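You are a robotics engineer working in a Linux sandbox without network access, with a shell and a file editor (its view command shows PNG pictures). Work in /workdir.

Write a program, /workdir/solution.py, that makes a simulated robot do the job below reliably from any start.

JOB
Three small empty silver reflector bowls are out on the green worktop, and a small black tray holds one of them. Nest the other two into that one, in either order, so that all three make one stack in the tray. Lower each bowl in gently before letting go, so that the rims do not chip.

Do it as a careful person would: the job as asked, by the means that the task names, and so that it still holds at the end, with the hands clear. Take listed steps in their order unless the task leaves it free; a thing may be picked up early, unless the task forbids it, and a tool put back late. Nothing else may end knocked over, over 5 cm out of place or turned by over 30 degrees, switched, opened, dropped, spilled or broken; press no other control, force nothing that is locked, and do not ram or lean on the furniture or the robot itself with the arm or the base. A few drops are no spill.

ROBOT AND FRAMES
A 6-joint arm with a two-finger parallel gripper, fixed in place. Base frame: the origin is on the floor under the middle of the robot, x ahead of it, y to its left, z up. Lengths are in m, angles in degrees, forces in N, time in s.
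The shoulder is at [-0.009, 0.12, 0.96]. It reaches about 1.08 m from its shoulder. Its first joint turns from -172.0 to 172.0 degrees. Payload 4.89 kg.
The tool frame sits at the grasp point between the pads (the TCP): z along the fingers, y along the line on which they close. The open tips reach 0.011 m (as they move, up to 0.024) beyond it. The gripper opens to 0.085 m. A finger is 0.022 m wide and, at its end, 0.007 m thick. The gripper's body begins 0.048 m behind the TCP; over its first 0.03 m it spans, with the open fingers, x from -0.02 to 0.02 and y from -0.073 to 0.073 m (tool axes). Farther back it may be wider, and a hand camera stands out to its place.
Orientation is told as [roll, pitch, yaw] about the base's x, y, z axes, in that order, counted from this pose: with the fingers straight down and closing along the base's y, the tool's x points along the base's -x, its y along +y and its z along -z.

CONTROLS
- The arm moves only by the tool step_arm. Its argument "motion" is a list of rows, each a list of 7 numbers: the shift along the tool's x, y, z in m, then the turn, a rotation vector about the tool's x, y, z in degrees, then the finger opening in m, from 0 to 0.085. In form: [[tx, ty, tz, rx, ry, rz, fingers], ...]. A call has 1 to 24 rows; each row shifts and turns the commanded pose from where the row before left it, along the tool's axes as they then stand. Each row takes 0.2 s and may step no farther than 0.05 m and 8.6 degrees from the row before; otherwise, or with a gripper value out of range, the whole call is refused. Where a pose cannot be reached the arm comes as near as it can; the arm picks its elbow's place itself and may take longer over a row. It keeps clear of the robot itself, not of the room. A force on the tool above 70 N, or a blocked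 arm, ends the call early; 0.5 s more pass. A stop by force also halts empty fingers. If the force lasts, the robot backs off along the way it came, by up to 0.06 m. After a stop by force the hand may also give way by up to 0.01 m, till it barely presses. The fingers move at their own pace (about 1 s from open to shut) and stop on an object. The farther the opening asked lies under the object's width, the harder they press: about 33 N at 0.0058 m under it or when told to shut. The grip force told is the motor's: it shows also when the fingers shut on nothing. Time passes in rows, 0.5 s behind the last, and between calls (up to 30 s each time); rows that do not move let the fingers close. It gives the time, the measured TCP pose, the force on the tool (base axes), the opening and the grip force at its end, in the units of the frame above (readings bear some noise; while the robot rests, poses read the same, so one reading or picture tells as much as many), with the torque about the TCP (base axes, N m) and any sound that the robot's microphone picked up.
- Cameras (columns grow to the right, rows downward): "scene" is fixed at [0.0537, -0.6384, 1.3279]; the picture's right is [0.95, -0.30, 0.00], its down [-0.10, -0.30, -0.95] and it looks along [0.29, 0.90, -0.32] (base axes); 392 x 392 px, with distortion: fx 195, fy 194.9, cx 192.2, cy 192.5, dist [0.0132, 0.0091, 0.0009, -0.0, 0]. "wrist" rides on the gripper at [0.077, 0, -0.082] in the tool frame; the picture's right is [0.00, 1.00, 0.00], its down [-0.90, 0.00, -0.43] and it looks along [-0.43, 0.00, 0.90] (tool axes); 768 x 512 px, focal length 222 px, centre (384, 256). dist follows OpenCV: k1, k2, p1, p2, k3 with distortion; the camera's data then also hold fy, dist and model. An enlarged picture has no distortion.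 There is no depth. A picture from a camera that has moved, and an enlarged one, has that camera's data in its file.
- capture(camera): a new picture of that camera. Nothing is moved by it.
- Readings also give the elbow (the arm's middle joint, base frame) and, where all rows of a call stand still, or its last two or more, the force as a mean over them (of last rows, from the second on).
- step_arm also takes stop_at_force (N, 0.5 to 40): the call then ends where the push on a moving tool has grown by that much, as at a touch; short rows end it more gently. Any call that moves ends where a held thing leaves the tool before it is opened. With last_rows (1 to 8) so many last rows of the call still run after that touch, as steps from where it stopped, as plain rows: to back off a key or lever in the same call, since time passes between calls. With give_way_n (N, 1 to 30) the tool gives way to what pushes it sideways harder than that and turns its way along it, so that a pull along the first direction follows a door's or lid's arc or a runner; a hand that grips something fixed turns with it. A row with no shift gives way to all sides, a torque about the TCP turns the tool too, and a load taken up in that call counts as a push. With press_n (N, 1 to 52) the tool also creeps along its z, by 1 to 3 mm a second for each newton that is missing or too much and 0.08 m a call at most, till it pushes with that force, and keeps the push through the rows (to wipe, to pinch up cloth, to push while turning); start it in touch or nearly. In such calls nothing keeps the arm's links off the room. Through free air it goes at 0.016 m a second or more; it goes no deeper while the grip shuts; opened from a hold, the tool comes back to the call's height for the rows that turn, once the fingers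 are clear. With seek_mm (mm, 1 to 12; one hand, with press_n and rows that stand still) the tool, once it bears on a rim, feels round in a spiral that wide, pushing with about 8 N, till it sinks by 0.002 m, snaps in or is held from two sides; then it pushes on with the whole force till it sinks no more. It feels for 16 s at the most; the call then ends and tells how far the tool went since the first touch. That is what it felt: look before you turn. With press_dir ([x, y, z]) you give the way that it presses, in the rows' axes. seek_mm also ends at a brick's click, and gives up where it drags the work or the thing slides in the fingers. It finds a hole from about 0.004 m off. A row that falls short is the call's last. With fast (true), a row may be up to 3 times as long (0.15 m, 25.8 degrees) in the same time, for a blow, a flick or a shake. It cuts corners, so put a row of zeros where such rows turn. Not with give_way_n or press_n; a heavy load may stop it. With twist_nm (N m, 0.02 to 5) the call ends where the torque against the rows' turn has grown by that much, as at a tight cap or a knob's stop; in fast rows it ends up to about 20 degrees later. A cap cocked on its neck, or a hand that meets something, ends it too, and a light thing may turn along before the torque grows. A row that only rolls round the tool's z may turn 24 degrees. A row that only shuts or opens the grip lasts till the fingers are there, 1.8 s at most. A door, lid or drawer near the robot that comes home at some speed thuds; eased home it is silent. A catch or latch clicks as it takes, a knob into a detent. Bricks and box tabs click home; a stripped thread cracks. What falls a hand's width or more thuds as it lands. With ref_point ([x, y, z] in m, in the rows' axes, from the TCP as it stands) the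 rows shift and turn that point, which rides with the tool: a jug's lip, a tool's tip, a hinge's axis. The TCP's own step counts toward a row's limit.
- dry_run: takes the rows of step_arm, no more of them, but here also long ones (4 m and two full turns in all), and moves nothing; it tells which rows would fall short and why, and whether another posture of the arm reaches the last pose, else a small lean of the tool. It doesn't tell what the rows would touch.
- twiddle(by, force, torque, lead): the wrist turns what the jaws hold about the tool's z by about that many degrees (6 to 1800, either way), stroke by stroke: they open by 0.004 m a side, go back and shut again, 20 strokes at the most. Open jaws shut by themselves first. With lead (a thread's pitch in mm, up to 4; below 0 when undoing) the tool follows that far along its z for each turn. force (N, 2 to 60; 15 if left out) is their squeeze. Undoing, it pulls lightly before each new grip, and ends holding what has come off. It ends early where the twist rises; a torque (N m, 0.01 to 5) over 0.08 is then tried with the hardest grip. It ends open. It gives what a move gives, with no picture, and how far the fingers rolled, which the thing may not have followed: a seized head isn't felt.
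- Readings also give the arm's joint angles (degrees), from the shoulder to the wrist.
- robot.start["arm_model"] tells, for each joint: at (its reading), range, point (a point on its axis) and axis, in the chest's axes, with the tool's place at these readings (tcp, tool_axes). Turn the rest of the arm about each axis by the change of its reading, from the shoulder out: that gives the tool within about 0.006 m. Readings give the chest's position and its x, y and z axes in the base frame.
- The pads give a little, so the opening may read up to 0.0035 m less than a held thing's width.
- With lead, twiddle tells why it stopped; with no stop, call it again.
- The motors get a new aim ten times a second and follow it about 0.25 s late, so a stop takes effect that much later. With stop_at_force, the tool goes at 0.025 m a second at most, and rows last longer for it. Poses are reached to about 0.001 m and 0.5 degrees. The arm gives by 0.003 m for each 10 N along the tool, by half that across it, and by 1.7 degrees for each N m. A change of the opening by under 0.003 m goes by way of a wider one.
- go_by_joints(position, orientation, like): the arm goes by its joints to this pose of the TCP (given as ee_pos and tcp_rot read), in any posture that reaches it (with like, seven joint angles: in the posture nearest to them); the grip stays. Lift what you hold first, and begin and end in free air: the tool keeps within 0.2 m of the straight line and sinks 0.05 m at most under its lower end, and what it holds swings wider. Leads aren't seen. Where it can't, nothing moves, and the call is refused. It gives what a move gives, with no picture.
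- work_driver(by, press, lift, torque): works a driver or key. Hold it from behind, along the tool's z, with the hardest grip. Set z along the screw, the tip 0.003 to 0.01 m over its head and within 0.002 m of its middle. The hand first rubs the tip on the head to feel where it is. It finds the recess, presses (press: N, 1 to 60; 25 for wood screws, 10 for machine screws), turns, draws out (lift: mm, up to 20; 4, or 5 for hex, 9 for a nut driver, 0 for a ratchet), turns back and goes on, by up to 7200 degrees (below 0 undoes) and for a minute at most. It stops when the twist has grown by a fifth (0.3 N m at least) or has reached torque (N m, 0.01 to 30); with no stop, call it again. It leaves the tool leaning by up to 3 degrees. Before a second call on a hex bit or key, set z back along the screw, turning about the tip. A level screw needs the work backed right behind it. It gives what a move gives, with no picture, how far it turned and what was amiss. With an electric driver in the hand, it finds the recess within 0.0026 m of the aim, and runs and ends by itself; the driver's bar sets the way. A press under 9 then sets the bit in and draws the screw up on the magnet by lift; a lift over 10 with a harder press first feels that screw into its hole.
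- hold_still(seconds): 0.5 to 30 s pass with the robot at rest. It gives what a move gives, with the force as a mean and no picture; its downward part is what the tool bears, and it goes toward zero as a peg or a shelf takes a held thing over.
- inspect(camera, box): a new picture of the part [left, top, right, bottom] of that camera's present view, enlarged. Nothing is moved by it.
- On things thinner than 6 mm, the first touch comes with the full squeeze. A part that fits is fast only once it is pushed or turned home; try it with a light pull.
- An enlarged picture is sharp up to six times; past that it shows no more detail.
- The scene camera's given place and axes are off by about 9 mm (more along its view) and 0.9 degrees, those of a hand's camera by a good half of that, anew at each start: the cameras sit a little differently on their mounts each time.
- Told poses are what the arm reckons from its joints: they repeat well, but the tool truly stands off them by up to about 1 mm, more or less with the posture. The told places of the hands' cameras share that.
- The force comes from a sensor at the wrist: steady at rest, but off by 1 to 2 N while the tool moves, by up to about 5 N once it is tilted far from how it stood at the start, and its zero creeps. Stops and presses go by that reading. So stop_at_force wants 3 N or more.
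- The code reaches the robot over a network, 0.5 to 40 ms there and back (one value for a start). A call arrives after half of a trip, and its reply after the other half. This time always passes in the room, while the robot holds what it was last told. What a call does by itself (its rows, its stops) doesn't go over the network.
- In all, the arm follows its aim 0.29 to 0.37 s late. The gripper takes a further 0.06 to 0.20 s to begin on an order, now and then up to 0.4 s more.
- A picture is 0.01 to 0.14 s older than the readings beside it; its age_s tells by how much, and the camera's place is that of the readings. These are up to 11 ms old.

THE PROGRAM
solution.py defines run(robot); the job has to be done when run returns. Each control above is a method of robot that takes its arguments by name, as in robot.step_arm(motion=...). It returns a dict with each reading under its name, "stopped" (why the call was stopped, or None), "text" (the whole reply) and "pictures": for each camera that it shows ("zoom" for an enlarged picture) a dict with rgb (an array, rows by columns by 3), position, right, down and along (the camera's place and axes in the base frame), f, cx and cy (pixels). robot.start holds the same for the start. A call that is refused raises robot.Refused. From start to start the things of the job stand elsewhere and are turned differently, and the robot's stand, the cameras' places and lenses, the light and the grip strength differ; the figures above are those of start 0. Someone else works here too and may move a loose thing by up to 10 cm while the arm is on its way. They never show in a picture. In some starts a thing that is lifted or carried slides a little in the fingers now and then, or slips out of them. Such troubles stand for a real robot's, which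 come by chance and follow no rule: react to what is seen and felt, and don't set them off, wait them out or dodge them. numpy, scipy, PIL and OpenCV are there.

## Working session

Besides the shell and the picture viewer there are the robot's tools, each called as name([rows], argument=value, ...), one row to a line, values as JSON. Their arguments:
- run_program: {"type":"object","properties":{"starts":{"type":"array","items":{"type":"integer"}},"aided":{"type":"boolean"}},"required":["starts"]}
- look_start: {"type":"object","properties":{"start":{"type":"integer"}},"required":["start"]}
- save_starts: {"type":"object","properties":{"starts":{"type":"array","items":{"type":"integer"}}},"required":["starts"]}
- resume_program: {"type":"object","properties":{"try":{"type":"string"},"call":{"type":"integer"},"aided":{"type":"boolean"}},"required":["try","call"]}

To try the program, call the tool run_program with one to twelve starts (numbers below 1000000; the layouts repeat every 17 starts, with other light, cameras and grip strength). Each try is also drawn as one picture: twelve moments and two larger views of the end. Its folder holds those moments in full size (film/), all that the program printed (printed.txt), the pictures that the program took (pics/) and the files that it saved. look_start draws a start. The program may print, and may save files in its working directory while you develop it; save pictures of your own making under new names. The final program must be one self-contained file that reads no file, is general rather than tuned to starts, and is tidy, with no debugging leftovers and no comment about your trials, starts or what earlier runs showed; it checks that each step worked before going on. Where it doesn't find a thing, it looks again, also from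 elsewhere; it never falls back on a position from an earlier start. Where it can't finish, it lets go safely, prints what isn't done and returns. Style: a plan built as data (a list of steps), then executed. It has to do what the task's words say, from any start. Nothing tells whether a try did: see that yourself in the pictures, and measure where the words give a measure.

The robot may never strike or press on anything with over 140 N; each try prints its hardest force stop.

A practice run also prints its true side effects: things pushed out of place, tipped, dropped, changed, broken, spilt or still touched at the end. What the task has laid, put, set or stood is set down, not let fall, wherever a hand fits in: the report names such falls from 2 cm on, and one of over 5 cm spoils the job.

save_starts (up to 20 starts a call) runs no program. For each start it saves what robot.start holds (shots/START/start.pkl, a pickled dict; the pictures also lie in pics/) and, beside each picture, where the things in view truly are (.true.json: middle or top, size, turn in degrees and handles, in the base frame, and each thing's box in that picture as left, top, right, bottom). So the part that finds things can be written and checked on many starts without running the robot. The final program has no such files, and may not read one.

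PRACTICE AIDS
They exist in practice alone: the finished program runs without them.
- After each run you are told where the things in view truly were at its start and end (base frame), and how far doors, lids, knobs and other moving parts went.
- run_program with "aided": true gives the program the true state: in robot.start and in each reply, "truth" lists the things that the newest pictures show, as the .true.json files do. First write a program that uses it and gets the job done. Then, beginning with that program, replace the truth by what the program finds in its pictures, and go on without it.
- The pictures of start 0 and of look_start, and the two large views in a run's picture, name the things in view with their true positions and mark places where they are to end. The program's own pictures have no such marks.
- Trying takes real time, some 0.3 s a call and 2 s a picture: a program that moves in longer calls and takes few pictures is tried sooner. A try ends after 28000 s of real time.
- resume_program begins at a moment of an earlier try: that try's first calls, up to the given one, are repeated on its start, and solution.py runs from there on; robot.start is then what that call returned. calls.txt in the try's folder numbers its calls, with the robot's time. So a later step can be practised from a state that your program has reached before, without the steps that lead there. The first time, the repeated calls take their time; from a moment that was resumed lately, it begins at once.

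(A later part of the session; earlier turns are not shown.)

```bash
cd /workdir && wc -l dev/main.py && sed -n 1,330p dev/main.py
```

```text
866 dev/main.py
"""Nest two reflector bowls into the one that stands in the black tray.

The hand camera finds each bowl by its flat, round rim. A bowl is gripped across the rim with
the very fingertips, so that they stay above the rim of the bowl that takes it, and it is lowered
until the wrist feels it sit. Every step checks its own result; after a setback the hand is
emptied safely and the plan is taken up again from a fresh look at the tray.
"""
from collections import Counter, namedtuple
from itertools import chain, product

import cv2
import numpy as np
from scipy.optimize import least_squares
from scipy.spatial.transform import Rotation

UP = np.array([0.0, 0.0, 1.0])
FINGERS_DOWN = np.diag([-1.0, 1.0, -1.0])

BOWLS = 3
BOWL_HEIGHT = 0.026
RIM_OUTER = 0.02285
RIM_INNER = 0.02025
CONE_DEPTH = 0.032                  # from the rim to where the bowl's walls would meet
NEST_PITCH = 0.0069                 # how much higher a nested bowl's rim lies
TRAY_FLOOR = 0.004
USUAL_BENCH = 0.75                  # aims the first looks, until the worktop is measured
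CLUTTER_HEIGHT = 0.055              # allowed for other things that lie on the worktop
CLEARANCE = 0.008                   # under a carried bowl's foot

GAP_OPEN = 0.056
GAP_GRIP = 0.040
GAP_COLLAR = 0.009
FINGERTIP = 0.0215                  # beyond the TCP, with a rim between the pads
HOLD = np.array([0.0, 0.0, FINGERTIP - 0.0045])
COLLAR_HOLD = np.array([0.008, 0.0, FINGERTIP])             # at the corner of the fingertips
HAND_OUTLINE = np.array(
    [[x, side * (GAP_OPEN / 2 + y), FINGERTIP] for x in (-0.015, -0.005, 0.005, 0.015)
     for y in (0.0, 0.007, 0.014) for side in (-1, 1)]
    + [[x, y, -0.04] for x in (-0.02, 0.02) for y in (-0.07, 0.0, 0.07)]
    + [[0.1, 0.0, -0.07], [0.045, 0.0, -0.11], [-0.045, 0.0, -0.11]])

MAX_SLANT = 48.0                    # degrees; beyond it the wrist comes too near the worktop
UPRIGHT = 7.0                       # degrees of tilt that still count as standing
SURE_FIT = 0.72                     # a rim that scores this well needs no further search
TOUCH = 3.0                         # N
MAX_REPEATS = 5                     # of one and the same setback

Fit = namedtuple("Fit", "score centre axis")
Rim = namedtuple("Rim", "centre axis in_tray")
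Step = namedtuple("Step", "goal action skip_from")


class Setback(Exception):
    """A step did not have the result that it should have."""


# ---------------------------------------------------------------- geometry

def unit(vector):
    return vector / np.linalg.norm(vector, axis=-1, keepdims=True)


def turn(rotvec):
    return cv2.Rodrigues(np.asarray(rotvec, float))[0]


def spin(degrees):
    return turn(np.radians(degrees) * UP)


def wrap(degrees):
    return (degrees + 180) % 360 - 180


def angle_between(a, b):
    return np.degrees(np.arccos(np.clip(unit(a) @ unit(b), -1, 1)))


def azimuth(vector):
    return np.degrees(np.arctan2(vector[..., 1], vector[..., 0]))


def apart(a, b):
    """The distance of two points as seen from above."""
    return np.linalg.norm((a - b)[..., :2], axis=-1)


def at_height(point, height):
    return np.array([point[0], point[1], height])


def frame_of(axis):
    """The shortest turn that takes the vertical to this axis."""
    side = np.cross(UP, axis)
    size = np.linalg.norm(side)
    return turn(side / size * np.arctan2(size, axis[2])) if size > 1e-9 else np.eye(3)


def hand_rotation(yaw, lean=0.0, roll=0.0):
    """The tool's axes; with a positive lean the fingers point along the yaw, away from the camera."""
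    return Rotation.from_euler("xyz", [roll, -lean, yaw], degrees=True).as_matrix() @ FINGERS_DOWN


def yaw_of(rot):
    return azimuth((frame_of(-rot[:, 2]).T @ rot @ FINGERS_DOWN)[:, 0])


def circle(count):
    angles = np.linspace(0, 2 * np.pi, count, endpoint=False)
    return np.stack([np.cos(angles), np.sin(angles), np.zeros(count)], -1)


def square_grid(half_width, cell):
    steps = np.arange(-int(half_width / cell), int(half_width / cell) + 1) * cell
    x, y = np.meshgrid(steps, steps)
    return np.stack([x, y, np.zeros_like(x)], -1)


RIM_POINTS = np.concatenate([circle(100) * RIM_OUTER, circle(100) * RIM_INNER])
TILTED_AXES = [np.sin(tilt) * side + np.cos(tilt) * UP
               for tilt, count in zip(np.radians([14, 28, 43, 58, 72]), (8, 14, 20, 28, 28)) for side in circle(count)]


# ---------------------------------------------------------------- pictures

class View:
    """A picture of the hand camera; mount is the shift and turn of the camera from its told place."""

    def __init__(self, picture, mount):
        self.picture = picture
        self.rgb = picture["rgb"]
        self.f = picture["f"]
        self.middle = np.array([picture["cx"], picture["cy"]]) - 0.5
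        self.size = np.array(self.rgb.shape[1::-1])
        told = np.array([picture["right"], picture["down"], picture["along"]]).T
        self.pos = picture["position"] + told @ mount[:3]
        self.axes = told @ turn(mount[3:])

    def project(self, points):
        local = (points - self.pos) @ self.axes
        return self.middle + self.f * local[..., :2] / np.maximum(local[..., 2:], 1e-3)

    def pixel_size(self, point):
        return max((point - self.pos) @ self.axes[:, 2], 1e-3) / self.f

    def shows(self, points):
        pixels = self.project(points)
        return ((pixels > 2) & (pixels < self.size - 3)).all(-1)

    def sample(self, image, pixels):
        x, y = (np.atleast_2d(np.float32(np.clip(pixels[..., k], -1, self.size[k]))) for k in (0, 1))
        values = cv2.remap(np.float32(image), x, y, cv2.INTER_LINEAR, borderMode=cv2.BORDER_REPLICATE)
        return values.reshape(pixels.shape[:-1] + image.shape[2:])

    def lookup(self, mask, points):
        """The mask's value where each point appears, and 0 outside the picture."""
        return self.sample(mask, self.project(points)) * self.shows(points)


class Colours:
    """What a picture's pixels show, by their colour."""

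    def __init__(self, view):
        self.view = view
        image = cv2.GaussianBlur(np.float32(view.rgb), (0, 0), 1.0) + 4
        red, green, blue = cv2.split(image)
        low, high = image.min(2), image.max(2)
        worktop = (green > 1.12 * red) & (green > blue) & (green < 1.6 * blue) & (2 * green > 1.14 * (red + blue))
        level = np.median(green[worktop] if worktop.any() else green)
        patch = np.ones((7, 7), np.uint8)
        self.worktop = cv2.morphologyEx(np.uint8(worktop), cv2.MORPH_CLOSE, patch)
        self.silver = (low > 1.25 * level) & (high - low < 0.2 * high)
        self.black = ~worktop & (high < 1.1 * level)
        self.clutter = cv2.morphologyEx(np.uint8(~worktop & (high - low > 0.45 * level)), cv2.MORPH_OPEN, patch)

    def silver_spots(self, middle, half_width):
        """Bowl-sized silver patches on worktop or tray, in the level plane through middle; the nearest first."""
        cell = 0.003
        grid = middle + square_grid(half_width, cell)

        def share(mask, within):
            return cv2.GaussianBlur(self.view.lookup(mask, grid), (0, 0), within / cell)

        contrast = share(self.silver, 0.011) - share(self.silver, 0.035)
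        peaks = (contrast == cv2.dilate(contrast, np.ones((15, 15)))) & (contrast > 0.25)
        grounded = share(self.worktop | self.black, 0.035) > 0.35
        return sorted(grid[peaks & grounded], key=lambda spot: apart(spot, middle))

    def tray_around(self, centre):
        """Whether the black tray, not the worktop, surrounds this rim."""
        ring = centre + circle(60) * (RIM_OUTER + 0.005) - 0.006 * UP
        return np.mean(self.view.lookup(self.black, ring) - self.view.lookup(self.worktop, ring)) > 0.2


def ring_kernels(scale, cell):
    """Filters that answer to edges which run round a rim of this relative size."""
    grid = square_grid(RIM_OUTER * scale + 3 * cell, cell)
    radius, angle = np.linalg.norm(grid, axis=-1), np.radians(azimuth(grid))
    weight = sum(share * np.exp(-0.5 * ((radius - edge * scale) / (0.6 * cell)) ** 2)
                 for edge, share in ((RIM_OUTER, 1.0), (RIM_INNER, 0.6)))
    return [np.float32(weight / weight.sum() * wave(2 * angle)) for wave in (np.cos, np.sin)]


def match_rings(view, guess, axes, slack, depth_slack, floor=-np.inf):
    """For each axis the best match of a rim near the guess and above the floor, the best first."""
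    cell = 0.0006
    spread = depth_slack / np.linalg.norm(guess - view.pos)
    scales = np.exp(np.linspace(-spread, spread, 2 * int(spread / 0.015) + 3))
    kernels = [ring_kernels(scale, cell) for scale in scales]
    tones = np.sqrt(np.float32(view.rgb) / 255 + 0.02)
    tones = cv2.GaussianBlur(tones, (0, 0), max(0.6, 0.5 * cell / view.pixel_size(guess)))
    offsets = square_grid(RIM_OUTER * scales[-1] + slack + 4 * cell, cell)
    allowed = np.linalg.norm(offsets, axis=-1) <= slack
    matches = []
    for axis in axes:
        grid = guess + offsets @ frame_of(axis).T
        flat = view.sample(tones, view.project(grid))
        gx, gy = (cv2.Sobel(flat, cv2.CV_32F, *order) / 8 for order in ((1, 0), (0, 1)))
        power = (gx * gx + gy * gy).sum(2) + 0.02 ** 2
        fields = (gx * gx - gy * gy).sum(2) / power, 2 * (gx * gy).sum(2) / power
        scores = np.array([sum(cv2.filter2D(field, -1, kernel) for field, kernel in zip(fields, pair))[allowed]
                           for pair in kernels])
        centres = view.pos + (grid[allowed] - view.pos) / scales[:, None, None]
        scores[centres[..., 2] - RIM_OUTER * np.linalg.norm(axis[:2]) < floor] = -1
        best = np.unravel_index(scores.argmax(), scores.shape)
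        matches.append(Fit(scores[best], centres[best], axis))
    return sorted(matches, key=lambda match: -match.score)


def trace_edges(view, centre, axis, reach):
    """Seeks a rim's two edges across their expected outline; gives their pixels, normals and weights."""
    outline = RIM_POINTS @ frame_of(axis).T
    expected = view.project(centre + outline)
    along = unit(view.project(centre + outline + 0.01 * np.cross(axis, outline)) - expected)
    across = along[:, ::-1] * [1, -1]
    span = max(reach / view.pixel_size(centre), 1.5)
    steps = np.arange(-np.ceil(2 * span) - 2, np.ceil(2 * span) + 2.5) / 2
    image = cv2.GaussianBlur(np.float32(view.rgb), (0, 0), 0.8)
    profile = sum(view.sample(image, (expected + side * along)[:, None] + steps[:, None] * across[:, None])
                  for side in (-1.5, 0, 1.5)) / 3
    slope = np.linalg.norm(profile[:, 2:] - profile[:, :-2], axis=2)
    peak = (slope[:, 1:-1] >= slope[:, 2:]) & (slope[:, 1:-1] > slope[:, :-2])
    merit = peak * np.sqrt(slope[:, 1:-1]) * np.exp(-0.5 * (steps[2:-2] / span) ** 2)
    best = merit.argmax(1) + 1
    before, top, after = (slope[np.arange(len(best)), best + k] for k in (-1, 0, 1))
    shift = steps[best + 1] + 0.25 * (before - after) / np.minimum(before - 2 * top + after, -1e-6)
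    weight = np.clip((top - 4) / 12, 0, 1) * (merit.max(1) > 0) * view.shows(centre + outline)
    return expected + np.clip(shift, -span, span)[:, None] * across, across, weight


def fit_rim(view, centre, axis):
    """Draws a rim onto the picture's edges; the score tells how much of it they bear out."""
    for reach in (0.0012, 0.0007, 0.0005):
        found, across, weight = trace_edges(view, centre, axis, reach)
        frame, pixel = frame_of(axis), view.pixel_size(centre)

        def pose(change):
            return centre + change[:3], frame @ unit(np.r_[change[3:] / RIM_OUTER, 1])

        def misses_mm(change):
            new_centre, new_axis = pose(change)
            off = view.project(new_centre + RIM_POINTS @ frame_of(new_axis).T) - found
            return 1000 * np.r_[weight * (off * across).sum(1) * pixel, 0.02 * change]

        fit = least_squares(misses_mm, np.zeros(5), loss="cauchy", f_scale=250 * reach, x_scale=0.001, max_nfev=20)
        centre, axis = pose(fit.x)
    on_outline = np.abs(fit.fun[:len(weight)]) < 1000 * weight * max(0.0003, 0.6 * pixel)
    score = (np.mean(weight * on_outline) + match_rings(view, centre, [axis], 0.001, 0.0)[0].score) / 2
    return Fit(score, centre, axis)


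def facet_score(view, fit):
    """How well the streaks that the facets draw inside a bowl run toward the tip of its cone, up to 1."""
    rings = np.concatenate([circle(120) * RIM_INNER * share for share in np.linspace(0.2, 0.9, 8)])
    pixels = view.project(fit.centre + rings @ frame_of(fit.axis).T)
    to_tip = unit(view.project(fit.centre - CONE_DEPTH * fit.axis) - pixels)
    grey = cv2.GaussianBlur(np.float32(view.rgb).mean(2), (0, 0), 1.5)
    slope = np.stack([view.sample(cv2.Sobel(grey, cv2.CV_32F, *order) / 8, pixels) for order in ((1, 0), (0, 1))], -1)
    power = (slope ** 2).sum(1)
    return np.mean((power - 2 * (slope * to_tip).sum(1) ** 2) / (power + 0.3))


def find_rim(view, guess, axis, slack, depth_slack, floor=-np.inf, any_tilt=False, least=0.52):
    """The (centre, axis) of a rim near the guess, or None.

    Arcs of two nested rims can pass for one rim, so a fit elsewhere has to be clearly better than that at the guess.
    """
    expected = fit_rim(view, guess, axis)

    def improved(best, around, axes):
        facing = [one for one in axes if angle_between(one, view.pos - around) < 80]
        fits = [fit_rim(view, *match[1:]) for match in match_rings(view, around, facing, slack, depth_slack, floor)[:5]]
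        return max([best] + fits, key=lambda fit: fit.score + 0.08 * (apart(fit.centre, expected.centre) < 0.001))

    best = improved(expected, guess, [axis])
    if best.score < SURE_FIT and any_tilt:
        best = improved(best, guess, TILTED_AXES)
    if best.score < SURE_FIT:
        best = improved(best, best.centre, [best.axis])
    if any_tilt and angle_between(best.axis, UP) > UPRIGHT:
        ray = unit(view.pos - best.centre)                      # mirrored about it, the rim looks the same
        twin = improved(best._replace(score=0.0), best.centre, [2 * (best.axis @ ray) * ray - best.axis])
        best = max(best, twin, key=lambda fit: fit.score + facet_score(view, fit))
    return best[1:] if best.score > least else None


def fit_mount(sightings):
    """The camera mount under which the (view, centre, axis) of one level rim agree; its centre; their scatter."""

    def poses(mount):
        corrected = [View(view.picture, mount) for view, _, _ in sightings]
        centres = [new.pos + new.axes @ old.axes.T @ (centre - old.pos) for new, (old, centre, _) in zip(corrected, sightings)]
        axes = [new.axes @ old.axes.T @ axis for new, (old, _, axis) in zip(corrected, sightings)]
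        return np.array(centres), np.array(axes)

    def misses(mount):
        centres, axes = poses(mount)
        return np.r_[(centres - centres.mean(0)).ravel() / 0.0003, axes[:, :2].ravel() / 0.003, mount / 0.01]

    mount = least_squares(misses, np.zeros(6), x_scale=0.001).x
    centres = poses(mount)[0]
    return mount, centres.mean(0), np.linalg.norm(centres.std(0))


# ---------------------------------------------------------------- the robot

class Linkage:
    """The arm's kinematics, to tell beforehand which poses it can take."""

    def __init__(self, start):
```

```bash
cd /workdir && sed -n 330,900p dev/main.py
```

```text
    def __init__(self, start):
        model, origin, chest = start["arm_model"], np.array(start["chest position"]), np.array(start["chest axes"])
        real = np.linalg.norm(model["axis"], axis=1) > 0.5
        self.points = origin + np.array(model["point"])[real] @ chest
        self.axes = np.array(model["axis"])[real] @ chest
        self.tcp = origin + np.array(model["tcp"]) @ chest
        self.tool = (np.array(model["tool_axes"]) @ chest).T
        low, high = (np.array(model["range"])[real] - np.array(model["at"])[real, None]).T
        self.low, self.high = np.radians(low + [5, 5, 16, 5, 5, 4]), np.radians(high - 4)

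    def bearing(self, point):
        return azimuth(point - self.points[0])

    def outward(self, point):
        return unit(at_height(point - self.points[0], 0))

    def swivel(self, pos, rot):
        """How far the hand is turned from facing straight outward."""
        return wrap(yaw_of(rot) - self.bearing(pos))

    def forward(self, angles):
        rot, shift, points, axes = np.eye(3), np.zeros(3), [], []
        for point, axis, angle in zip(self.points, self.axes, angles):
            points.append(rot @ point + shift)
            axes.append(rot @ axis)
            joint = turn(axis * angle)
            shift, rot = shift + rot @ (point - joint @ point), rot @ joint
        return rot @ self.tcp + shift, rot @ self.tool, np.array(points), np.array(axes)

    def joints_for(self, pos, rot):
        """Where the joints stand with the tool in this pose, or None if it is out of reach."""
        angles = np.zeros(len(self.axes))
        angles[0] = np.radians(self.bearing(pos) - self.bearing(self.tcp))
        angles[-1] = np.radians(self.swivel(self.tcp, self.tool) - self.swivel(pos, rot))
        for _ in range(40):
            angles = np.clip(angles, self.low, self.high)
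            tcp, tool, points, axes = self.forward(angles)
            error = np.r_[pos - tcp, 0.3 * cv2.Rodrigues(rot @ tool.T)[0].ravel()]
            if np.linalg.norm(error) < 3e-4:
                return points
            jacobian = np.r_[np.cross(axes, tcp - points).T, 0.3 * axes.T]
            change = np.linalg.solve(jacobian.T @ jacobian + 1e-4 * np.eye(len(angles)), jacobian.T @ error)
            angles = angles + change * min(1.0, 0.4 / np.abs(change).max())
        return None


class Arm:
    """Moves in the base frame. pos and rot are measured; aim_pos and aim_rot are what the rows go on from."""

    def __init__(self, robot):
        self.robot = robot
        self.linkage = Linkage(robot.start)
        self.gap = GAP_OPEN
        self.read(robot.start)
        self.aim_pos, self.aim_rot = self.pos, self.rot

    def read(self, reply):
        self.pos = np.array(reply["ee_pos"], float)
        self.rot = Rotation.from_euler("xyz", reply["tcp_rot"], degrees=True).as_matrix() @ FINGERS_DOWN
        self.opening = reply["finger_gap"]

    @property
    def holding(self):
        return 0.0013 < self.opening - self.gap < 0.009 and self.gap <= GAP_GRIP

    def way_to(self, pos, rot, step, bow=0.0):
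        """Poses along a line that bulges toward the base by bow; the hand turns the way that its last joint allows."""
        ends = [(self.aim_pos, self.aim_rot), (pos, rot)]
        bearing = self.linkage.bearing(self.aim_pos)
        yaws = [bearing + wrap(self.linkage.bearing(p) - bearing) + self.linkage.swivel(p, r) for p, r in ends]
        backs = [spin(-yaw) @ -r[:, 2] for yaw, (_, r) in zip(yaws, ends)]
        angle = abs(yaws[1] - yaws[0]) + 1.2 * angle_between(*backs)
        count = int(max((np.linalg.norm(pos - self.aim_pos) + np.pi * bow) / step, angle / 8)) + 1
        return [((1 - t) * self.aim_pos + t * pos - np.sin(np.pi * t) * bow * self.linkage.outward(pos),
                 spin((1 - t) * yaws[0] + t * yaws[1]) @ frame_of(unit((1 - t) * backs[0] + t * backs[1])) @ FINGERS_DOWN)
                for t in np.arange(1, count + 1) / count]

    def move(self, pos, rot, step=0.04, touch=None, bow=0.0):
        """Goes there by so much a row; False if a touch or anything else stopped it on the way."""
        way = self.way_to(pos, rot, step, bow)
        guard = {"stop_at_force": touch} if touch else {}
        for first in range(0, len(way), 23):
            part = way[first:first + 23]
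            poses = [(self.aim_pos, self.aim_rot), *part, part[-1]]         # a last row at rest, to settle
            rows = [[*r.T @ (next_p - p), *np.degrees(Rotation.from_matrix(r.T @ next_r).as_rotvec()), self.gap]
                    for (p, r), (next_p, next_r) in zip(poses, poses[1:])]
            reply = self.robot.step_arm(motion=np.array(rows).tolist(), **guard)
            self.read(reply)
            self.aim_pos, self.aim_rot = poses[-1]
            if reply["stopped"] or np.linalg.norm(self.pos - self.aim_pos) > 0.008:
                self.aim_pos, self.aim_rot = self.pos, self.rot
                return False
        return True

    def shift(self, by, step=0.02, touch=None):
        return self.move(self.aim_pos + by, self.aim_rot, step, touch)

    def set_gap(self, gap):
        self.gap = gap
        self.read(self.robot.step_arm(motion=[[0, 0, 0, 0, 0, 0, gap]]))


class Camera:
    """The hand camera."""

    def __init__(self, robot, arm):
        self.robot, self.arm = robot, arm
        self.mount = np.zeros(6)
        self.floor = -np.inf            # no part of a rim is sought below this height
        self.first = robot.start["pictures"]["wrist"]
        self.place = arm.rot.T @ (self.first["position"] - arm.pos)
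        self.directions = {name: arm.rot.T @ self.first[name] for name in ("right", "down", "along")}

    def overview(self):
        return Colours(View(self.robot.capture(camera="wrist")["pictures"]["wrist"], self.mount))

    def close_up(self, point, radius):
        """An enlarged view of what lies around the point, or None if that is out of sight."""
        directions = {name: self.arm.rot @ way for name, way in self.directions.items()}
        whole = View({**self.first, **directions, "position": self.arm.pos + self.arm.rot @ self.place}, self.mount)
        if not whole.shows(point):
            return None
        pixels = whole.project(point + radius * np.concatenate([circle(12), [UP / 2, -UP / 2]]))
        box = np.r_[np.maximum(pixels.min(0), 0), np.minimum(pixels.max(0) + 1, whole.size)]
        return View(self.robot.inspect(camera="wrist", box=box.astype(int).tolist())["pictures"]["zoom"], self.mount)

    def sight(self, guess, axis=UP, slack=0.012, depth_slack=0.012, **search):
        """The rim that a close-up shows near the guess, or None."""
        view = self.close_up(guess, RIM_OUTER + slack + 0.008)
        found = view and find_rim(view, guess, axis, slack, depth_slack, self.floor, **search)
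        return found and Rim(*found, Colours(view).tray_around(found[0]))


# ---------------------------------------------------------------- the job

class Job:
    """What is known of the scene, and the steps that change it."""

    def __init__(self, robot):
        self.arm = Arm(robot)
        self.camera = Camera(robot, self.arm)
        self.bearing = self.arm.linkage.bearing
        self.worktop = USUAL_BENCH      # its height
        self.level = 0                  # bowls that sit in the tray; 0 until the first one is measured
        self.stack = None               # the top rim of these
        self.last_seen = []             # where loose bowls were noticed
        self.unclear = []               # silver spots in which no rim could be made out
        self.tried = []                 # the hand's rotations in grasps that have not led to a nested bowl
        self.bowl = None                # the rim of the bowl that is being fetched
        self.surroundings = None        # the latest overview
        self.held = None                # that bowl's (centre, axis) in the tool frame, once it is gripped

    # ---- moving

    def can_take(self, pos, rot):
        """Whether the arm reaches this pose with its hand and wrist off the worktop."""
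        if (pos + HAND_OUTLINE @ rot.T)[:, 2].min() < self.worktop + 0.002:
            return False
        joints = self.arm.linkage.joints_for(pos, rot)
        return joints is not None and joints[-3:, 2].min() > self.worktop + 0.11

    def first_possible(self, poses):
        pose = next((pose for pose in poses if self.can_take(*pose)), None)
        if pose is None:
            raise Setback("the place is out of reach")
        return pose

    def go(self, pos, rot, step=0.04):
        """Goes there straight, or in a bow if the straight way would leave the arm's reach."""
        bows = (bow for bow in (0.0, 0.06, 0.12, 0.18)
                if all(self.arm.linkage.joints_for(*pose) is not None for pose in self.arm.way_to(pos, rot, step, bow)))
        if not self.arm.move(pos, rot, step, bow=next(bows, 0.0)):
            raise Setback("the arm was stopped on its way")

    def face(self, point, distance, swivel=0, lean=0, roll=0):
        """Points the fingers at the point from this distance, slanting outward if the reach asks for it."""
        rot = hand_rotation(self.bearing(point) + swivel, lean, roll)
        rots = [turn(np.radians(slant) * np.cross(self.arm.linkage.outward(point), UP)) @ rot for slant in range(0, 50, 8)]
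        self.go(*self.first_possible((point - distance * rot[:, 2], rot) for rot in rots))

    def crowding(self, points):
        """The share of these points that are low and not seen to lie over bare worktop."""
        low = points[:, 2] < self.worktop + CLUTTER_HEIGHT
        return np.mean(low * (1 - self.surroundings.view.lookup(self.surroundings.worktop, points)))

    def awkwardness(self, pos, rot):
        """Counts against a pose of the hand: what stands in its way, its swivel, and grasps like it that failed."""
        failures = sum(np.trace(rot.T @ earlier) > 2.8 for earlier in self.tried)
        return 12 * self.crowding(pos + HAND_OUTLINE @ rot.T) + abs(self.arm.linkage.swivel(pos, rot)) / 90 + 3 * failures

    # ---- finding

    def rims_near(self, point, half_width, any_tilt):
        """Takes an overview and yields the rims in it, the nearest to the point first."""
        self.surroundings = self.camera.overview()
        for spot in self.surroundings.silver_spots(at_height(point, self.worktop + BOWL_HEIGHT), half_width):
            rim = self.camera.sight(spot, slack=0.018, depth_slack=0.03 if self.level else 0.06, any_tilt=any_tilt)
            if rim:
                yield rim
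            elif all(apart(spot, known) > 0.04 for known in self.unclear):
                self.unclear.append(spot)

    def viewpoints(self):
        """Poses for looking over the part of the worktop that the first picture shows within reach."""
        first = Colours(View(self.camera.first, self.camera.mount))
        base = self.arm.linkage.points[0]
        around = at_height(base, self.worktop) + square_grid(1.0, 0.02)
        green = around[(first.view.lookup(first.worktop, around) > 0.5) & (apart(around, base) < 1.0)]
        middle = self.bearing(green.mean(0) if len(green) else self.camera.first["position"])
        for aside, radius in ((-15, 0.74), (15, 0.74), (0, 0.84), (-28, 0.8), (28, 0.8), (0, 0.62), (-40, 0.7), (40, 0.7)):
            yield at_height(base, self.worktop + 0.27) + spin(middle + aside) @ [radius, 0, 0], hand_rotation(middle + aside, 10)

    def second_looks(self):
        """Unclear spots, each from three sides: a bowl on its side shows its rim to only some of them."""
        spots, self.unclear = [spot for spot in self.unclear if apart(spot, self.arm.linkage.points[0]) < 1.05], []
        return product(spots, (-120, 120, 0))

    def leads(self, wanted, places):
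        """Yields (place, swivel) worth a close look: these places first, then what a look all over turns up."""
        self.unclear = []
        while places:
            yield places.pop(0), 0
        yield from self.second_looks()
        self.unclear = []
        for pose in self.viewpoints():
            self.go(*pose)
            rims = list(self.rims_near(self.arm.pos, 0.36, any_tilt=False))
            self.last_seen += [rim.centre for rim in rims if not (rim.in_tray or wanted(rim))
                               and all(apart(rim.centre, known) > 0.035 for known in self.last_seen)]
            yield from ((rim.centre, 0) for rim in rims if wanted(rim))
        yield from self.second_looks()

    def find(self, wanted, places):
        """A wanted rim, measured from right above it."""
        for place, swivel in self.leads(wanted, places):
            for _ in range(3):
                try:
                    self.face(at_height(place, self.worktop + BOWL_HEIGHT), 0.125, swivel)
                except Setback:
                    break
                rim = next(filter(wanted, self.rims_near(place, 0.16, any_tilt=True)), None)
                if rim is None:
                    break
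                if apart(rim.centre, place) < 0.03:
                    return rim
                place = rim.centre
        raise Setback("it is nowhere to be seen")

    def level_of(self, rim):
        """Which bowl of a well nested stack this rim belongs to, counted from the tray; 0 if none."""
        below = (rim.centre[2] - self.worktop - TRAY_FLOOR - BOWL_HEIGHT) / NEST_PITCH
        sits = rim.in_tray and angle_between(rim.axis, UP) < UPRIGHT and abs(below - round(below)) < 0.42
        return int(round(below)) + 1 if sits and -0.5 < below < BOWLS - 0.5 else 0

    def find_tray(self):
        self.stack = self.find(lambda rim: rim.in_tray, [self.stack.centre] if self.stack else [])

    def calibrate(self):
        """Sights the tray's bowl from several sides, which tells how the camera really sits on the hand."""
        sightings = []
        for distance, swivel, lean, roll in ((0.16, 0, 10, 0), (0.08, -60, 15, 0), (0.08, 0, 10, -25),
                                             (0.08, 0, 10, 25), (0.08, 60, 15, 0)):
            self.face(self.stack.centre, distance, swivel, lean, roll)
            view = self.camera.close_up(self.stack.centre, 0.055)
            found = view and find_rim(view, self.stack.centre, UP, 0.03, 0.035)
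            if not found:
                raise Setback("the tray's bowl is not where it was")
            sightings.append((view, *found))
        mount, centre, scatter = fit_mount(sightings)
        if scatter > 0.0012:
            raise Setback("the sightings do not agree")
        self.worktop = centre[2] - BOWL_HEIGHT - TRAY_FLOOR
        self.camera.mount, self.camera.floor = mount, self.worktop - 0.002
        self.stack, self.level = Rim(centre, UP, True), 1

    def count_stack(self):
        """Tells from the top rim's height how many bowls are nested. A bowl that lies askew is fetched anew."""
        place = self.stack.centre
        top = self.find(lambda rim: rim.in_tray or apart(rim.centre, place) < 0.03, [place])
        if self.level_of(top):
            self.stack, self.level = top, min(self.level_of(top), self.level + 1)
        else:
            self.last_seen.append(top.centre)
            self.level = min(self.level, BOWLS - 1)

    def find_loose(self):
        self.last_seen.sort(key=lambda place: apart(place, self.stack.centre))
        self.bowl = self.find(lambda rim: not self.level_of(rim), self.last_seen)

    # ---- fetching

    def turn_over(self):
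        """Takes a bowl that lies upside down by the collar at its foot; put down from there, it lies on its side."""
        centre, axis, _ = self.bowl
        if angle_between(axis, UP) > 2 * UPRIGHT or centre[2] > self.worktop + BOWL_HEIGHT / 3:
            return
        collar = at_height(centre, self.worktop + BOWL_HEIGHT - 0.002)
        rots = [hand_rotation(self.bearing(centre) + swivel, 42) for swivel in range(-90, 91, 30)]
        rots.sort(key=lambda rot: self.awkwardness(collar - rot @ COLLAR_HOLD, rot))
        pos, rot = self.first_possible((collar - rot @ COLLAR_HOLD, rot) for rot in rots)
        self.tried.append(rot)
        self.go(pos + 0.05 * UP, rot)
        if not self.arm.shift(pos - self.arm.pos, step=0.005, touch=TOUCH + 1):
            raise Setback("a finger met something")
        self.arm.set_gap(GAP_COLLAR)
        self.held = rot.T @ (centre - pos), rot.T @ -UP
        raise Setback("it lay upside down")

    def grasp_rotation(self):
        """The way to set the hand across the rim that is the least awkward and in reach."""
        centre, axis, _ = self.bowl
        upright = angle_between(axis, UP) < UPRIGHT
        frame = frame_of(UP if upright else axis)
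        options = []
        for swivel, lean in product(range(-180, 180, 15), range(-70, 36, 7)):
            rot = frame @ hand_rotation(self.bearing(centre) + swivel, lean)
            if angle_between(-rot[:, 2], UP) < 45 and abs(rot[2, 1]) < 0.4:
                options.append((self.awkwardness(centre - rot @ HOLD, rot) + abs(lean) / 25, rot))
        for _, rot in sorted(options, key=lambda option: option[0]):
            stack_rot = spin(self.bearing(self.stack.centre) - yaw_of(rot)) @ rot
            needed = [(centre - rot @ HOLD, rot), (centre - rot @ HOLD + 0.075 * UP, rot)]
            needed += [(self.vantage(stack_rot) - stack_rot @ HOLD, stack_rot)] if upright else []
            if all(self.can_take(*pose) for pose in needed):
                self.tried.append(rot)
                return rot
        raise Setback("no grasp on the bowl is in reach")

    def offset_to_bowl(self, slack):
        """Sights the bowl again; gives its offset from the place between the pads."""
        rim = self.camera.sight(self.bowl.centre, self.bowl.axis, slack, slack)
        if rim is None:
            raise Setback("the bowl is no longer there")
        self.bowl = rim
        return rim.centre - self.arm.pos - self.arm.rot @ HOLD

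    def straddle(self):
        """Brings the open fingertips down on either side of the rim."""
        rot = self.grasp_rotation()
        back = unit(UP - rot[2, 1] * rot[:, 1])
        above = self.bowl.centre - rot @ HOLD + 0.035 * back
        if angle_between(rot[:, 1], self.arm.rot[:, 1]) > 45:
            self.go(above + 0.04 * UP, rot)
        self.go(above, rot, step=0.03)
        offset = self.offset_to_bowl(slack=0.01)
        aside = offset - (offset @ back) * back
        if np.linalg.norm(aside) > 0.002:
            self.arm.shift(aside)
            offset = self.offset_to_bowl(slack=0.01)
        for _ in range(3):
            if not self.arm.shift(offset, step=0.005, touch=TOUCH + 1):
                raise Setback("a finger met something")
            offset = self.offset_to_bowl(slack=0.005)
            if np.linalg.norm(offset[:2]) < 0.002 and abs(offset[2]) < 0.001:
                return
        raise Setback("the fingers do not come to stand at the rim")

    def grip(self):
        self.arm.set_gap(GAP_GRIP)
        self.held = HOLD, self.arm.rot.T @ self.bowl.axis
        self.check_hold()

    def held_pose(self):
        return self.arm.pos + self.arm.rot @ self.held[0], self.arm.rot @ self.held[1]

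    def check_hold(self):
        """Makes sure that the bowl is still in the hand, and measures how it lies there."""
        pose = self.held_pose()
        rim = self.arm.holding and (self.camera.sight(*pose) or self.camera.sight(*pose, any_tilt=True, least=0.4))
        if not rim:
            raise Setback("the bowl is not in the hand")
        self.held = self.arm.rot.T @ (rim.centre - self.arm.pos), self.arm.rot.T @ rim.axis

    def check_fit_to_nest(self):
        """Makes sure that the bowl is held so that it can sit down before the fingertips meet the rim below."""
        self.check_hold()
        centre, axis = self.held
        too_deep = FINGERTIP - centre[2] > NEST_PITCH * -axis[2] + 0.0015
        if too_deep or abs(centre[0]) > 0.007 or angle_between(axis, -UP) > 38:
            raise Setback("the bowl lies badly in the fingers")

    def rise_for(self, goal):
        """Lifts the held bowl as far as it takes to pass over what lies on its way to the goal."""
        start = self.held_pose()[0]
        way = np.linspace(start, goal, 60)[:, None] + 0.015 * circle(8)
        way[..., 2] = self.worktop
        cluttered = self.surroundings.view.lookup(self.surroundings.clutter, way).sum() > 3
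        foot = (self.worktop + CLUTTER_HEIGHT if cluttered else self.stack.centre[2]) + CLEARANCE
        if not self.arm.shift(max(foot + BOWL_HEIGHT - start[2], 0.0) * UP, step=0.012):
            raise Setback("the bowl did not come up")

    def lift(self):
        self.rise_for(self.stack.centre)
        self.check_fit_to_nest()

    # ---- nesting

    def levelled(self, yaw):
        """The hand's rotation at this yaw in which the held bowl stands upright, or as nearly as the hand can slant."""
        rot = frame_of(self.held_pose()[1]).T @ self.arm.rot
        slant = angle_between(-rot[:, 2], UP)
        if slant > MAX_SLANT:
            rot = turn(np.radians(slant - MAX_SLANT) * unit(np.cross(UP, rot[:, 2]))) @ rot
        return spin(yaw - yaw_of(rot)) @ rot

    def hand_for(self, centre, rot):
        """Where to aim the hand for the held rim to come to this point, allowing for the arm's small standing error."""
        return centre - rot @ self.held[0] + self.arm.aim_pos - self.arm.pos, rot

    def vantage(self, rot):
        """A place for the held rim just past the stack, where it does not hide the stack from the camera."""
        return self.stack.centre + (BOWL_HEIGHT + CLEARANCE) * UP - 0.028 * unit(at_height(rot[:, 0], 0))

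    def carry(self):
        """Takes the bowl over the tray and sights the stack from there."""
        for _ in range(3):
            rots = [self.levelled(self.bearing(self.stack.centre) + swivel) for swivel in (0, 25, -25, 50, -50)]
            _, rot = self.first_possible((self.vantage(rot) - rot @ self.held[0], rot) for rot in rots)
            height = max(self.held_pose()[0][2], self.vantage(rot)[2])
            for place in (self.stack.centre, self.vantage(rot)):
                self.go(*self.hand_for(at_height(place, height), rot), step=0.02)
            self.check_fit_to_nest()
            expected = self.stack.centre
            rims = chain([self.camera.sight(expected)], self.rims_near(expected, 0.13, any_tilt=False))
            top = next((rim for rim in rims if rim and self.level_of(rim) == self.level), None)
            if top is None:
                raise Setback("the stack is not as it was")
            self.stack = top
            if apart(top.centre, expected) < 0.012:
                return
        raise Setback("the tray does not stay in its place")

    def lower(self):
        """Centres the bowl over the stack and lets it down, at last very slowly, until the wrist feels it sit."""
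        yaw = yaw_of(self.arm.aim_rot)
        for height, step, touch in ((BOWL_HEIGHT + CLEARANCE, 0.015, None), (NEST_PITCH + 0.007, 0.004, TOUCH)):
            if not self.arm.move(*self.hand_for(self.stack.centre + height * UP, self.levelled(yaw)), step, touch):
                raise Setback("the bowl was stopped above the stack")
            self.check_fit_to_nest()
        seat = self.stack.centre + NEST_PITCH * UP
        touched = not self.arm.move(*self.hand_for(seat - 0.005 * UP, self.levelled(yaw)), 0.0005, TOUCH)
        if not (touched and self.arm.holding and abs(self.held_pose()[0][2] - seat[2]) < 0.004):
            raise Setback("the bowl does not sit in the stack")

    def let_go(self):
        self.arm.set_gap(GAP_OPEN)
        self.bowl = self.held = None
        self.arm.shift(0.05 * UP)

    def check_nested(self):
        before = self.level
        self.count_stack()
        if self.level <= before:
            raise Setback("the stack has not grown")
        self.tried = []

    # ---- clearing off

    def put_down(self):
        """Sets the held bowl down on a bare spot of the worktop nearby, as upright as can be."""
        self.rise_for(self.arm.pos)
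        self.surroundings = self.camera.overview()
        below = at_height(self.held_pose()[0], self.worktop + BOWL_HEIGHT)
        room = np.concatenate([circle(12) * radius for radius in (0.01, 0.03, 0.055)]) - BOWL_HEIGHT * UP
        options = []
        for spot, swivel in product((below + square_grid(0.151, 0.03)).reshape(-1, 3), range(-160, 161, 20)):
            rot = self.levelled(self.bearing(spot) + swivel)
            pos = spot - rot @ self.held[0]
            crowding = self.crowding(spot + room) + self.crowding(pos + HAND_OUTLINE @ rot.T)
            effort = 5 * apart(spot, below) + 5 * apart(spot, self.arm.linkage.points[0]) + abs(swivel) / 180
            options.append((20 * crowding + effort, pos, rot))
        pos, rot = self.first_possible(option[1:] for option in sorted(options, key=lambda option: option[0]))
        self.rise_for(pos)
        self.go(pos + (self.held_pose()[0][2] - below[2]) * UP, rot, step=0.02)
        if self.arm.move(pos + 0.006 * UP, rot, 0.005, TOUCH):
            self.arm.shift(-0.012 * UP, 0.0006, TOUCH)

    def empty_hand(self):
        """Sets down what the hand holds, opens it and takes it up out of the way."""
        try:
            if self.arm.holding:
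                self.put_down()
        except Setback:
            if self.arm.holding:
                self.arm.shift((self.worktop + 0.015 - self.held_pose()[0][2]) * UP, 0.002, TOUCH)
        if self.held:
            self.last_seen.append(self.held_pose()[0])
            self.arm.set_gap(GAP_OPEN)
        elif self.bowl:
            self.last_seen.append(self.bowl.centre)
        self.bowl = self.held = None
        self.arm.shift(max(self.worktop + 0.11 - self.arm.pos[2], 0.0) * UP)

    def withdraw(self):
        away = at_height(self.arm.pos, self.worktop + 0.22) - 0.1 * self.arm.linkage.outward(self.arm.pos)
        self.go(away, self.arm.aim_rot)


def build_plan():
    """The steps in their order. A step is passed over once skip_from bowls are known to sit in the tray."""
    plan = [Step("find the bowl in the tray", Job.find_tray, 1),
            Step("calibrate the hand camera on it", Job.calibrate, 1),
            Step("count the bowls in the tray", Job.count_stack, np.inf)]
    for number in range(2, BOWLS + 1):
        plan += [Step(f"find bowl {number}", Job.find_loose, number),
                 Step(f"make sure that bowl {number} is not upside down", Job.turn_over, number),
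                 Step(f"set the fingers round bowl {number}", Job.straddle, number),
                 Step(f"grip bowl {number}", Job.grip, number),
                 Step(f"lift bowl {number}", Job.lift, number),
                 Step(f"carry bowl {number} to the tray", Job.carry, number),
                 Step(f"lower bowl {number} into the stack", Job.lower, number),
                 Step(f"let go of bowl {number}", Job.let_go, number),
                 Step(f"check that bowl {number} is nested", Job.check_nested, number)]
    return plan + [Step("take the hand away", Job.withdraw, np.inf)]


def execute(plan, job):
    """Runs the plan from its beginning; tells what went wrong at the first setback, or None if there is none."""
    for step in plan:
        if job.level < step.skip_from:
            try:
                step.action(job)
            except (Setback, job.arm.robot.Refused) as setback:
                return f"Could not {step.goal}: {setback}."
    return None


def run(robot):
    job, plan, setbacks = Job(robot), build_plan(), Counter()
    while max(setbacks.values(), default=0) < MAX_REPEATS:
        setback = execute(plan, job)
        if setback is None:
            print(f"All {BOWLS} bowls are nested in the tray.")
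            return
        print(setback)
        setbacks[setback] += 1
        job.empty_hand()
    print(f"Not done: {BOWLS - max(job.level, 1)} of the loose bowls are not nested in the tray.")
```

```bash
cd /workdir && cat dev/kinds.py && cat dev/inject.py && cat dev/build.sh && cat dev/mkres.py && cat dev/resume.py && ls runs | tail -30
```

```text
KINDS = ['tip', 'tip', 'slip_carry', 'slip_near', 'slip_near', 'moved_bowl']

# ======================= dev injections =======================
_st = {}
def _drop_hook(job, frac):
    robot = job.arm.robot
    def step_arm(motion, **kw):
        del robot.step_arm
        k = max(1, int(round(frac * (len(motion) - 1))))
        rows = [list(r) for r in motion[:k + 2]]
        for r in rows[k:]: r[6] = 0.06
        robot.step_arm(motion=rows)
        out = dict(robot.step_arm(motion=[[0, 0, 0, 0, 0, 0, 0.04]])); out['stopped'] = 'slipped'
        return out
    robot.step_arm = step_arm
def INJECT(job, step):
    if not _st:
        rng = np.random.default_rng(int(job.camera.first['rgb'].sum()))
        _st.update(rng=rng, kind=KINDS[rng.integers(len(KINDS))], n=int(rng.integers(2, 4)), done=False)
    rng, kind, arm = _st['rng'], _st['kind'], job.arm
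    if _st['done'] or str(_st['n']) not in step.goal: return
    word = step.goal.split()[0]
    def fire(*a): _st['done'] = True; dbg('INJECT', kind, _st['n'], *a)
    a = rng.uniform(0, 360); way = spin(a)[:, 0]
    if kind == 'slip_lift' and word == 'lift':
        fire(); _drop_hook(job, rng.uniform(0.4, 1))
    if kind == 'slip_carry' and word == 'carry':
        f = rng.uniform(0.1, 0.8); fire('%.2f' % f); _drop_hook(job, f)
    if kind == 'slip_near' and word == 'lower':
        d = rng.uniform(0.008, 0.045); fire('%.3f az %.0f' % (d, a))
        arm.move(*job.hand_for(job.stack.centre + 0.034 * UP + d * way, arm.aim_rot), 0.02)
        arm.set_gap(0.06); arm.set_gap(GAP_GRIP); raise Setback('slipped')
    if kind == 'tip' and word == 'carry':
        spot = at_height(job.bowl.centre, job.worktop + 0.034)
        spot = spot + unit(at_height(job.stack.centre - spot, 0)) * max(0, apart(job.stack.centre, spot) - 0.11) * rng.uniform(0.2, 1)
        for _ in range(200):
            a = rng.uniform(0, 360); way = spin(a)[:, 0]
            rot = frame_of(unit(way * 0.95 + UP)) @ job.levelled(job.bearing(spot) + rng.uniform(-100, 100))
            pos = spot - rot @ job.held[0]
            if job.can_take(pos, rot) and job.can_take(pos + 0.05 * UP, rot) and (pos + HAND_OUTLINE[24:] @ rot.T)[:, 2].min() > job.worktop + 0.042: break
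        fire('az-bearing %.0f' % wrap(a - job.bearing(spot)))
        job.go(pos + 0.05 * UP, rot, 0.02); job.go(pos, rot, 0.02)
        arm.set_gap(0.07); arm.shift(0.06 * UP); arm.set_gap(GAP_GRIP); raise Setback('slipped')
    if kind == 'moved_bowl' and word == 'set':
        d = rng.uniform(0.01, 0.1); fire('%.3f az %.0f' % (d, a)); job.bowl = job.bowl._replace(centre=job.bowl.centre + d * way)
    if kind == 'moved_tray' and word == 'carry':
        d = rng.uniform(0.01, 0.1)
        if apart(job.stack.centre + d * way, arm.linkage.points[0]) > apart(job.stack.centre, arm.linkage.points[0]) + 0.04: way = -way
        fire('%.3f az %.0f' % (d, azimuth(way))); job.stack = job.stack._replace(centre=job.stack.centre + d * way)
    if kind == 'slide' and word == 'grip':
        x, z, t = rng.uniform(-0.008, 0.008), rng.uniform(-0.002, 0.006), rng.uniform(-20, 20)
        fire('x %.1f z %.1f t %.0f' % (x * 1000, z * 1000, t))
        rot = arm.aim_rot @ turn([0, np.radians(t), 0])
        arm.move(arm.aim_pos + arm.aim_rot @ HOLD - rot @ (HOLD + [x, 0, -z]), rot, 0.004)
        job.bowl = job.bowl._replace(axis=rot @ arm.rot.T @ job.bowl.axis)
Job.withdraw = lambda job: None
#!/bin/bash
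# usage: build.sh [extra files]  -> solution.py = main + hooks + extras
cd /workdir; cat dev/main.py dev/hooks.py "$@" > solution.py; python3 -c "import ast;ast.parse(open('solution.py').read())" && wc -l dev/main.py
# usage: mkres.py run_dir call  -> dev/res_data.py with the state known at that call
import sys, re, pickle, base64, numpy as np, cv2
run, call = sys.argv[1], int(sys.argv[2]); st = run.split('start')[1]
s = pickle.load(open(f'shots/{st}/start.pkl', 'rb'))
t = open(f'runs/{run}/dbg.txt').read(); t = t[:t.index('#%d ' % call)]
log = pickle.load(open(f'runs/{run}/log.pkl', 'rb'))
mount = [e['mount'] for e in log if 'mount' in e][-1]
cal = [float(v) for v in re.search(r'mount \[.*?\] \[(.*?)\]', t).group(1).split()]
level = int(re.findall(r'LEVEL (\d)', t)[-1])
s = {k: v for k, v in s.items() if k != 'text'}; w = dict(s['pictures']['wrist']); w['rgb'] = cv2.imencode('.jpg', w['rgb'])[1].tobytes()
w = {k: (v.tolist() if isinstance(v, np.ndarray) else v) for k, v in w.items()}; s['pictures'] = {'wrist': w}
open('dev/res_data.py', 'w').write('RES = %r\n' % dict(start=s, mount=mount.tolist(), worktop=cal[2] - 0.03, level=level, stack=[cal[0], cal[1], cal[2] + 0.0069 * (level - 1)]))

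# ======================= dev: resume support =======================
_init0 = Job.__init__
def _init(job, robot):
    now = robot.start; s0 = RES['start']; w = s0['pictures']['wrist']
    w['rgb'] = cv2.imdecode(np.frombuffer(w['rgb'], np.uint8), 1)
    for k in ('position', 'right', 'down', 'along'): w[k] = np.array(w[k])
    robot.start = s0
    _init0(job, robot)
    job.arm.read(now); job.arm.aim_pos, job.arm.aim_rot = job.arm.pos, job.arm.rot
    job.camera.mount = np.array(RES['mount']); job.worktop = RES['worktop']; job.camera.floor = job.worktop - 0.002
    job.level = RES['level']; job.stack = Rim(np.array(RES['stack']), UP, True); job.last_seen = [job.arm.pos.copy()]
Job.__init__ = _init
009_start124
009_start125
011_start124
012_start116
013_start122
014_start123
015_start500126
015_start500127
015_start500128
015_start500129
015_start500130
015_start500131
015_start500132
015_start500133
015_start500134
015_start500135
015_start500136
015_start500137
016_start500138
016_start500139
016_start500140
016_start500141
016_start500142
016_start500143
016_start500144
016_start500145
016_start500146
016_start500147
016_start500148
016_start500149
```

```bash
cd /workdir && cat dev/t14.py
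```

```text
# twin test on logged tilted sightings
import sys, re, glob, pickle, cv2, numpy as np
sys.path.insert(0,'dev'); import main as M
from multiprocessing import Pool
def work(d):
    log=pickle.load(open(d+'/log.pkl','rb')); t=open(d+'/dbg.txt').read(); out=[]
    mount=[e['mount'] for e in log if 'mount' in e][-1]; pics={e['n']:e['pic'] for e in log if 'pic' in e}; seen=[]
    for m in re.finditer(r"#(\d+) inspect.*\n.*rim OK (\S+) .*\n.*sight \[(.*?)\] -> \(array\(\[(.*?)\]\), 'tilt (\S+) az (\S+?)'.*cpu (\S+)",t):
        ti,az=float(m.group(5)),float(m.group(6))
        if ti<7 or float(m.group(7))<1 or any(abs(ti-a)<3 and abs(az-b)<6 for a,b in seen): continue
        seen.append((ti,az))
        n=int(m.group(1)); p=dict(pics[n]); p['rgb']=cv2.imdecode(p['rgb'],1); v=M.View(p,mount)
        c=np.array([float(x) for x in m.group(4).split(',')]); ax=M.spin(az)@[np.sin(np.radians(ti)),0,np.cos(np.radians(ti))]
        a=M.fit_rim(v,c,ax); ray=M.unit(v.pos-c); tw=2*(ax@ray)*ray-ax
        ms=M.match_rings(v,c,[tw],0.018,0.03,0.758); b=M.fit_rim(v,*ms[0][1:])
        f=lambda x:'%3.0f/%4.0f s%.2f f%5.2f'%(M.angle_between(x.axis,M.UP),M.azimuth(x.axis),x.score,M.facet_score(v,x))
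        out.append('%s %3d view %2.0f | %s | %s %s'%(d[5:].replace('start',''),n,M.angle_between(ax,ray),f(a),f(b),'SWAP' if b.score+M.facet_score(v,b)>a.score+M.facet_score(v,a) else ''))
    return out[:4]
for r in sum(Pool(2).map(work,sorted(sum((glob.glob(a) for a in sys.argv[1:]),[]))),[]): print(r)
```

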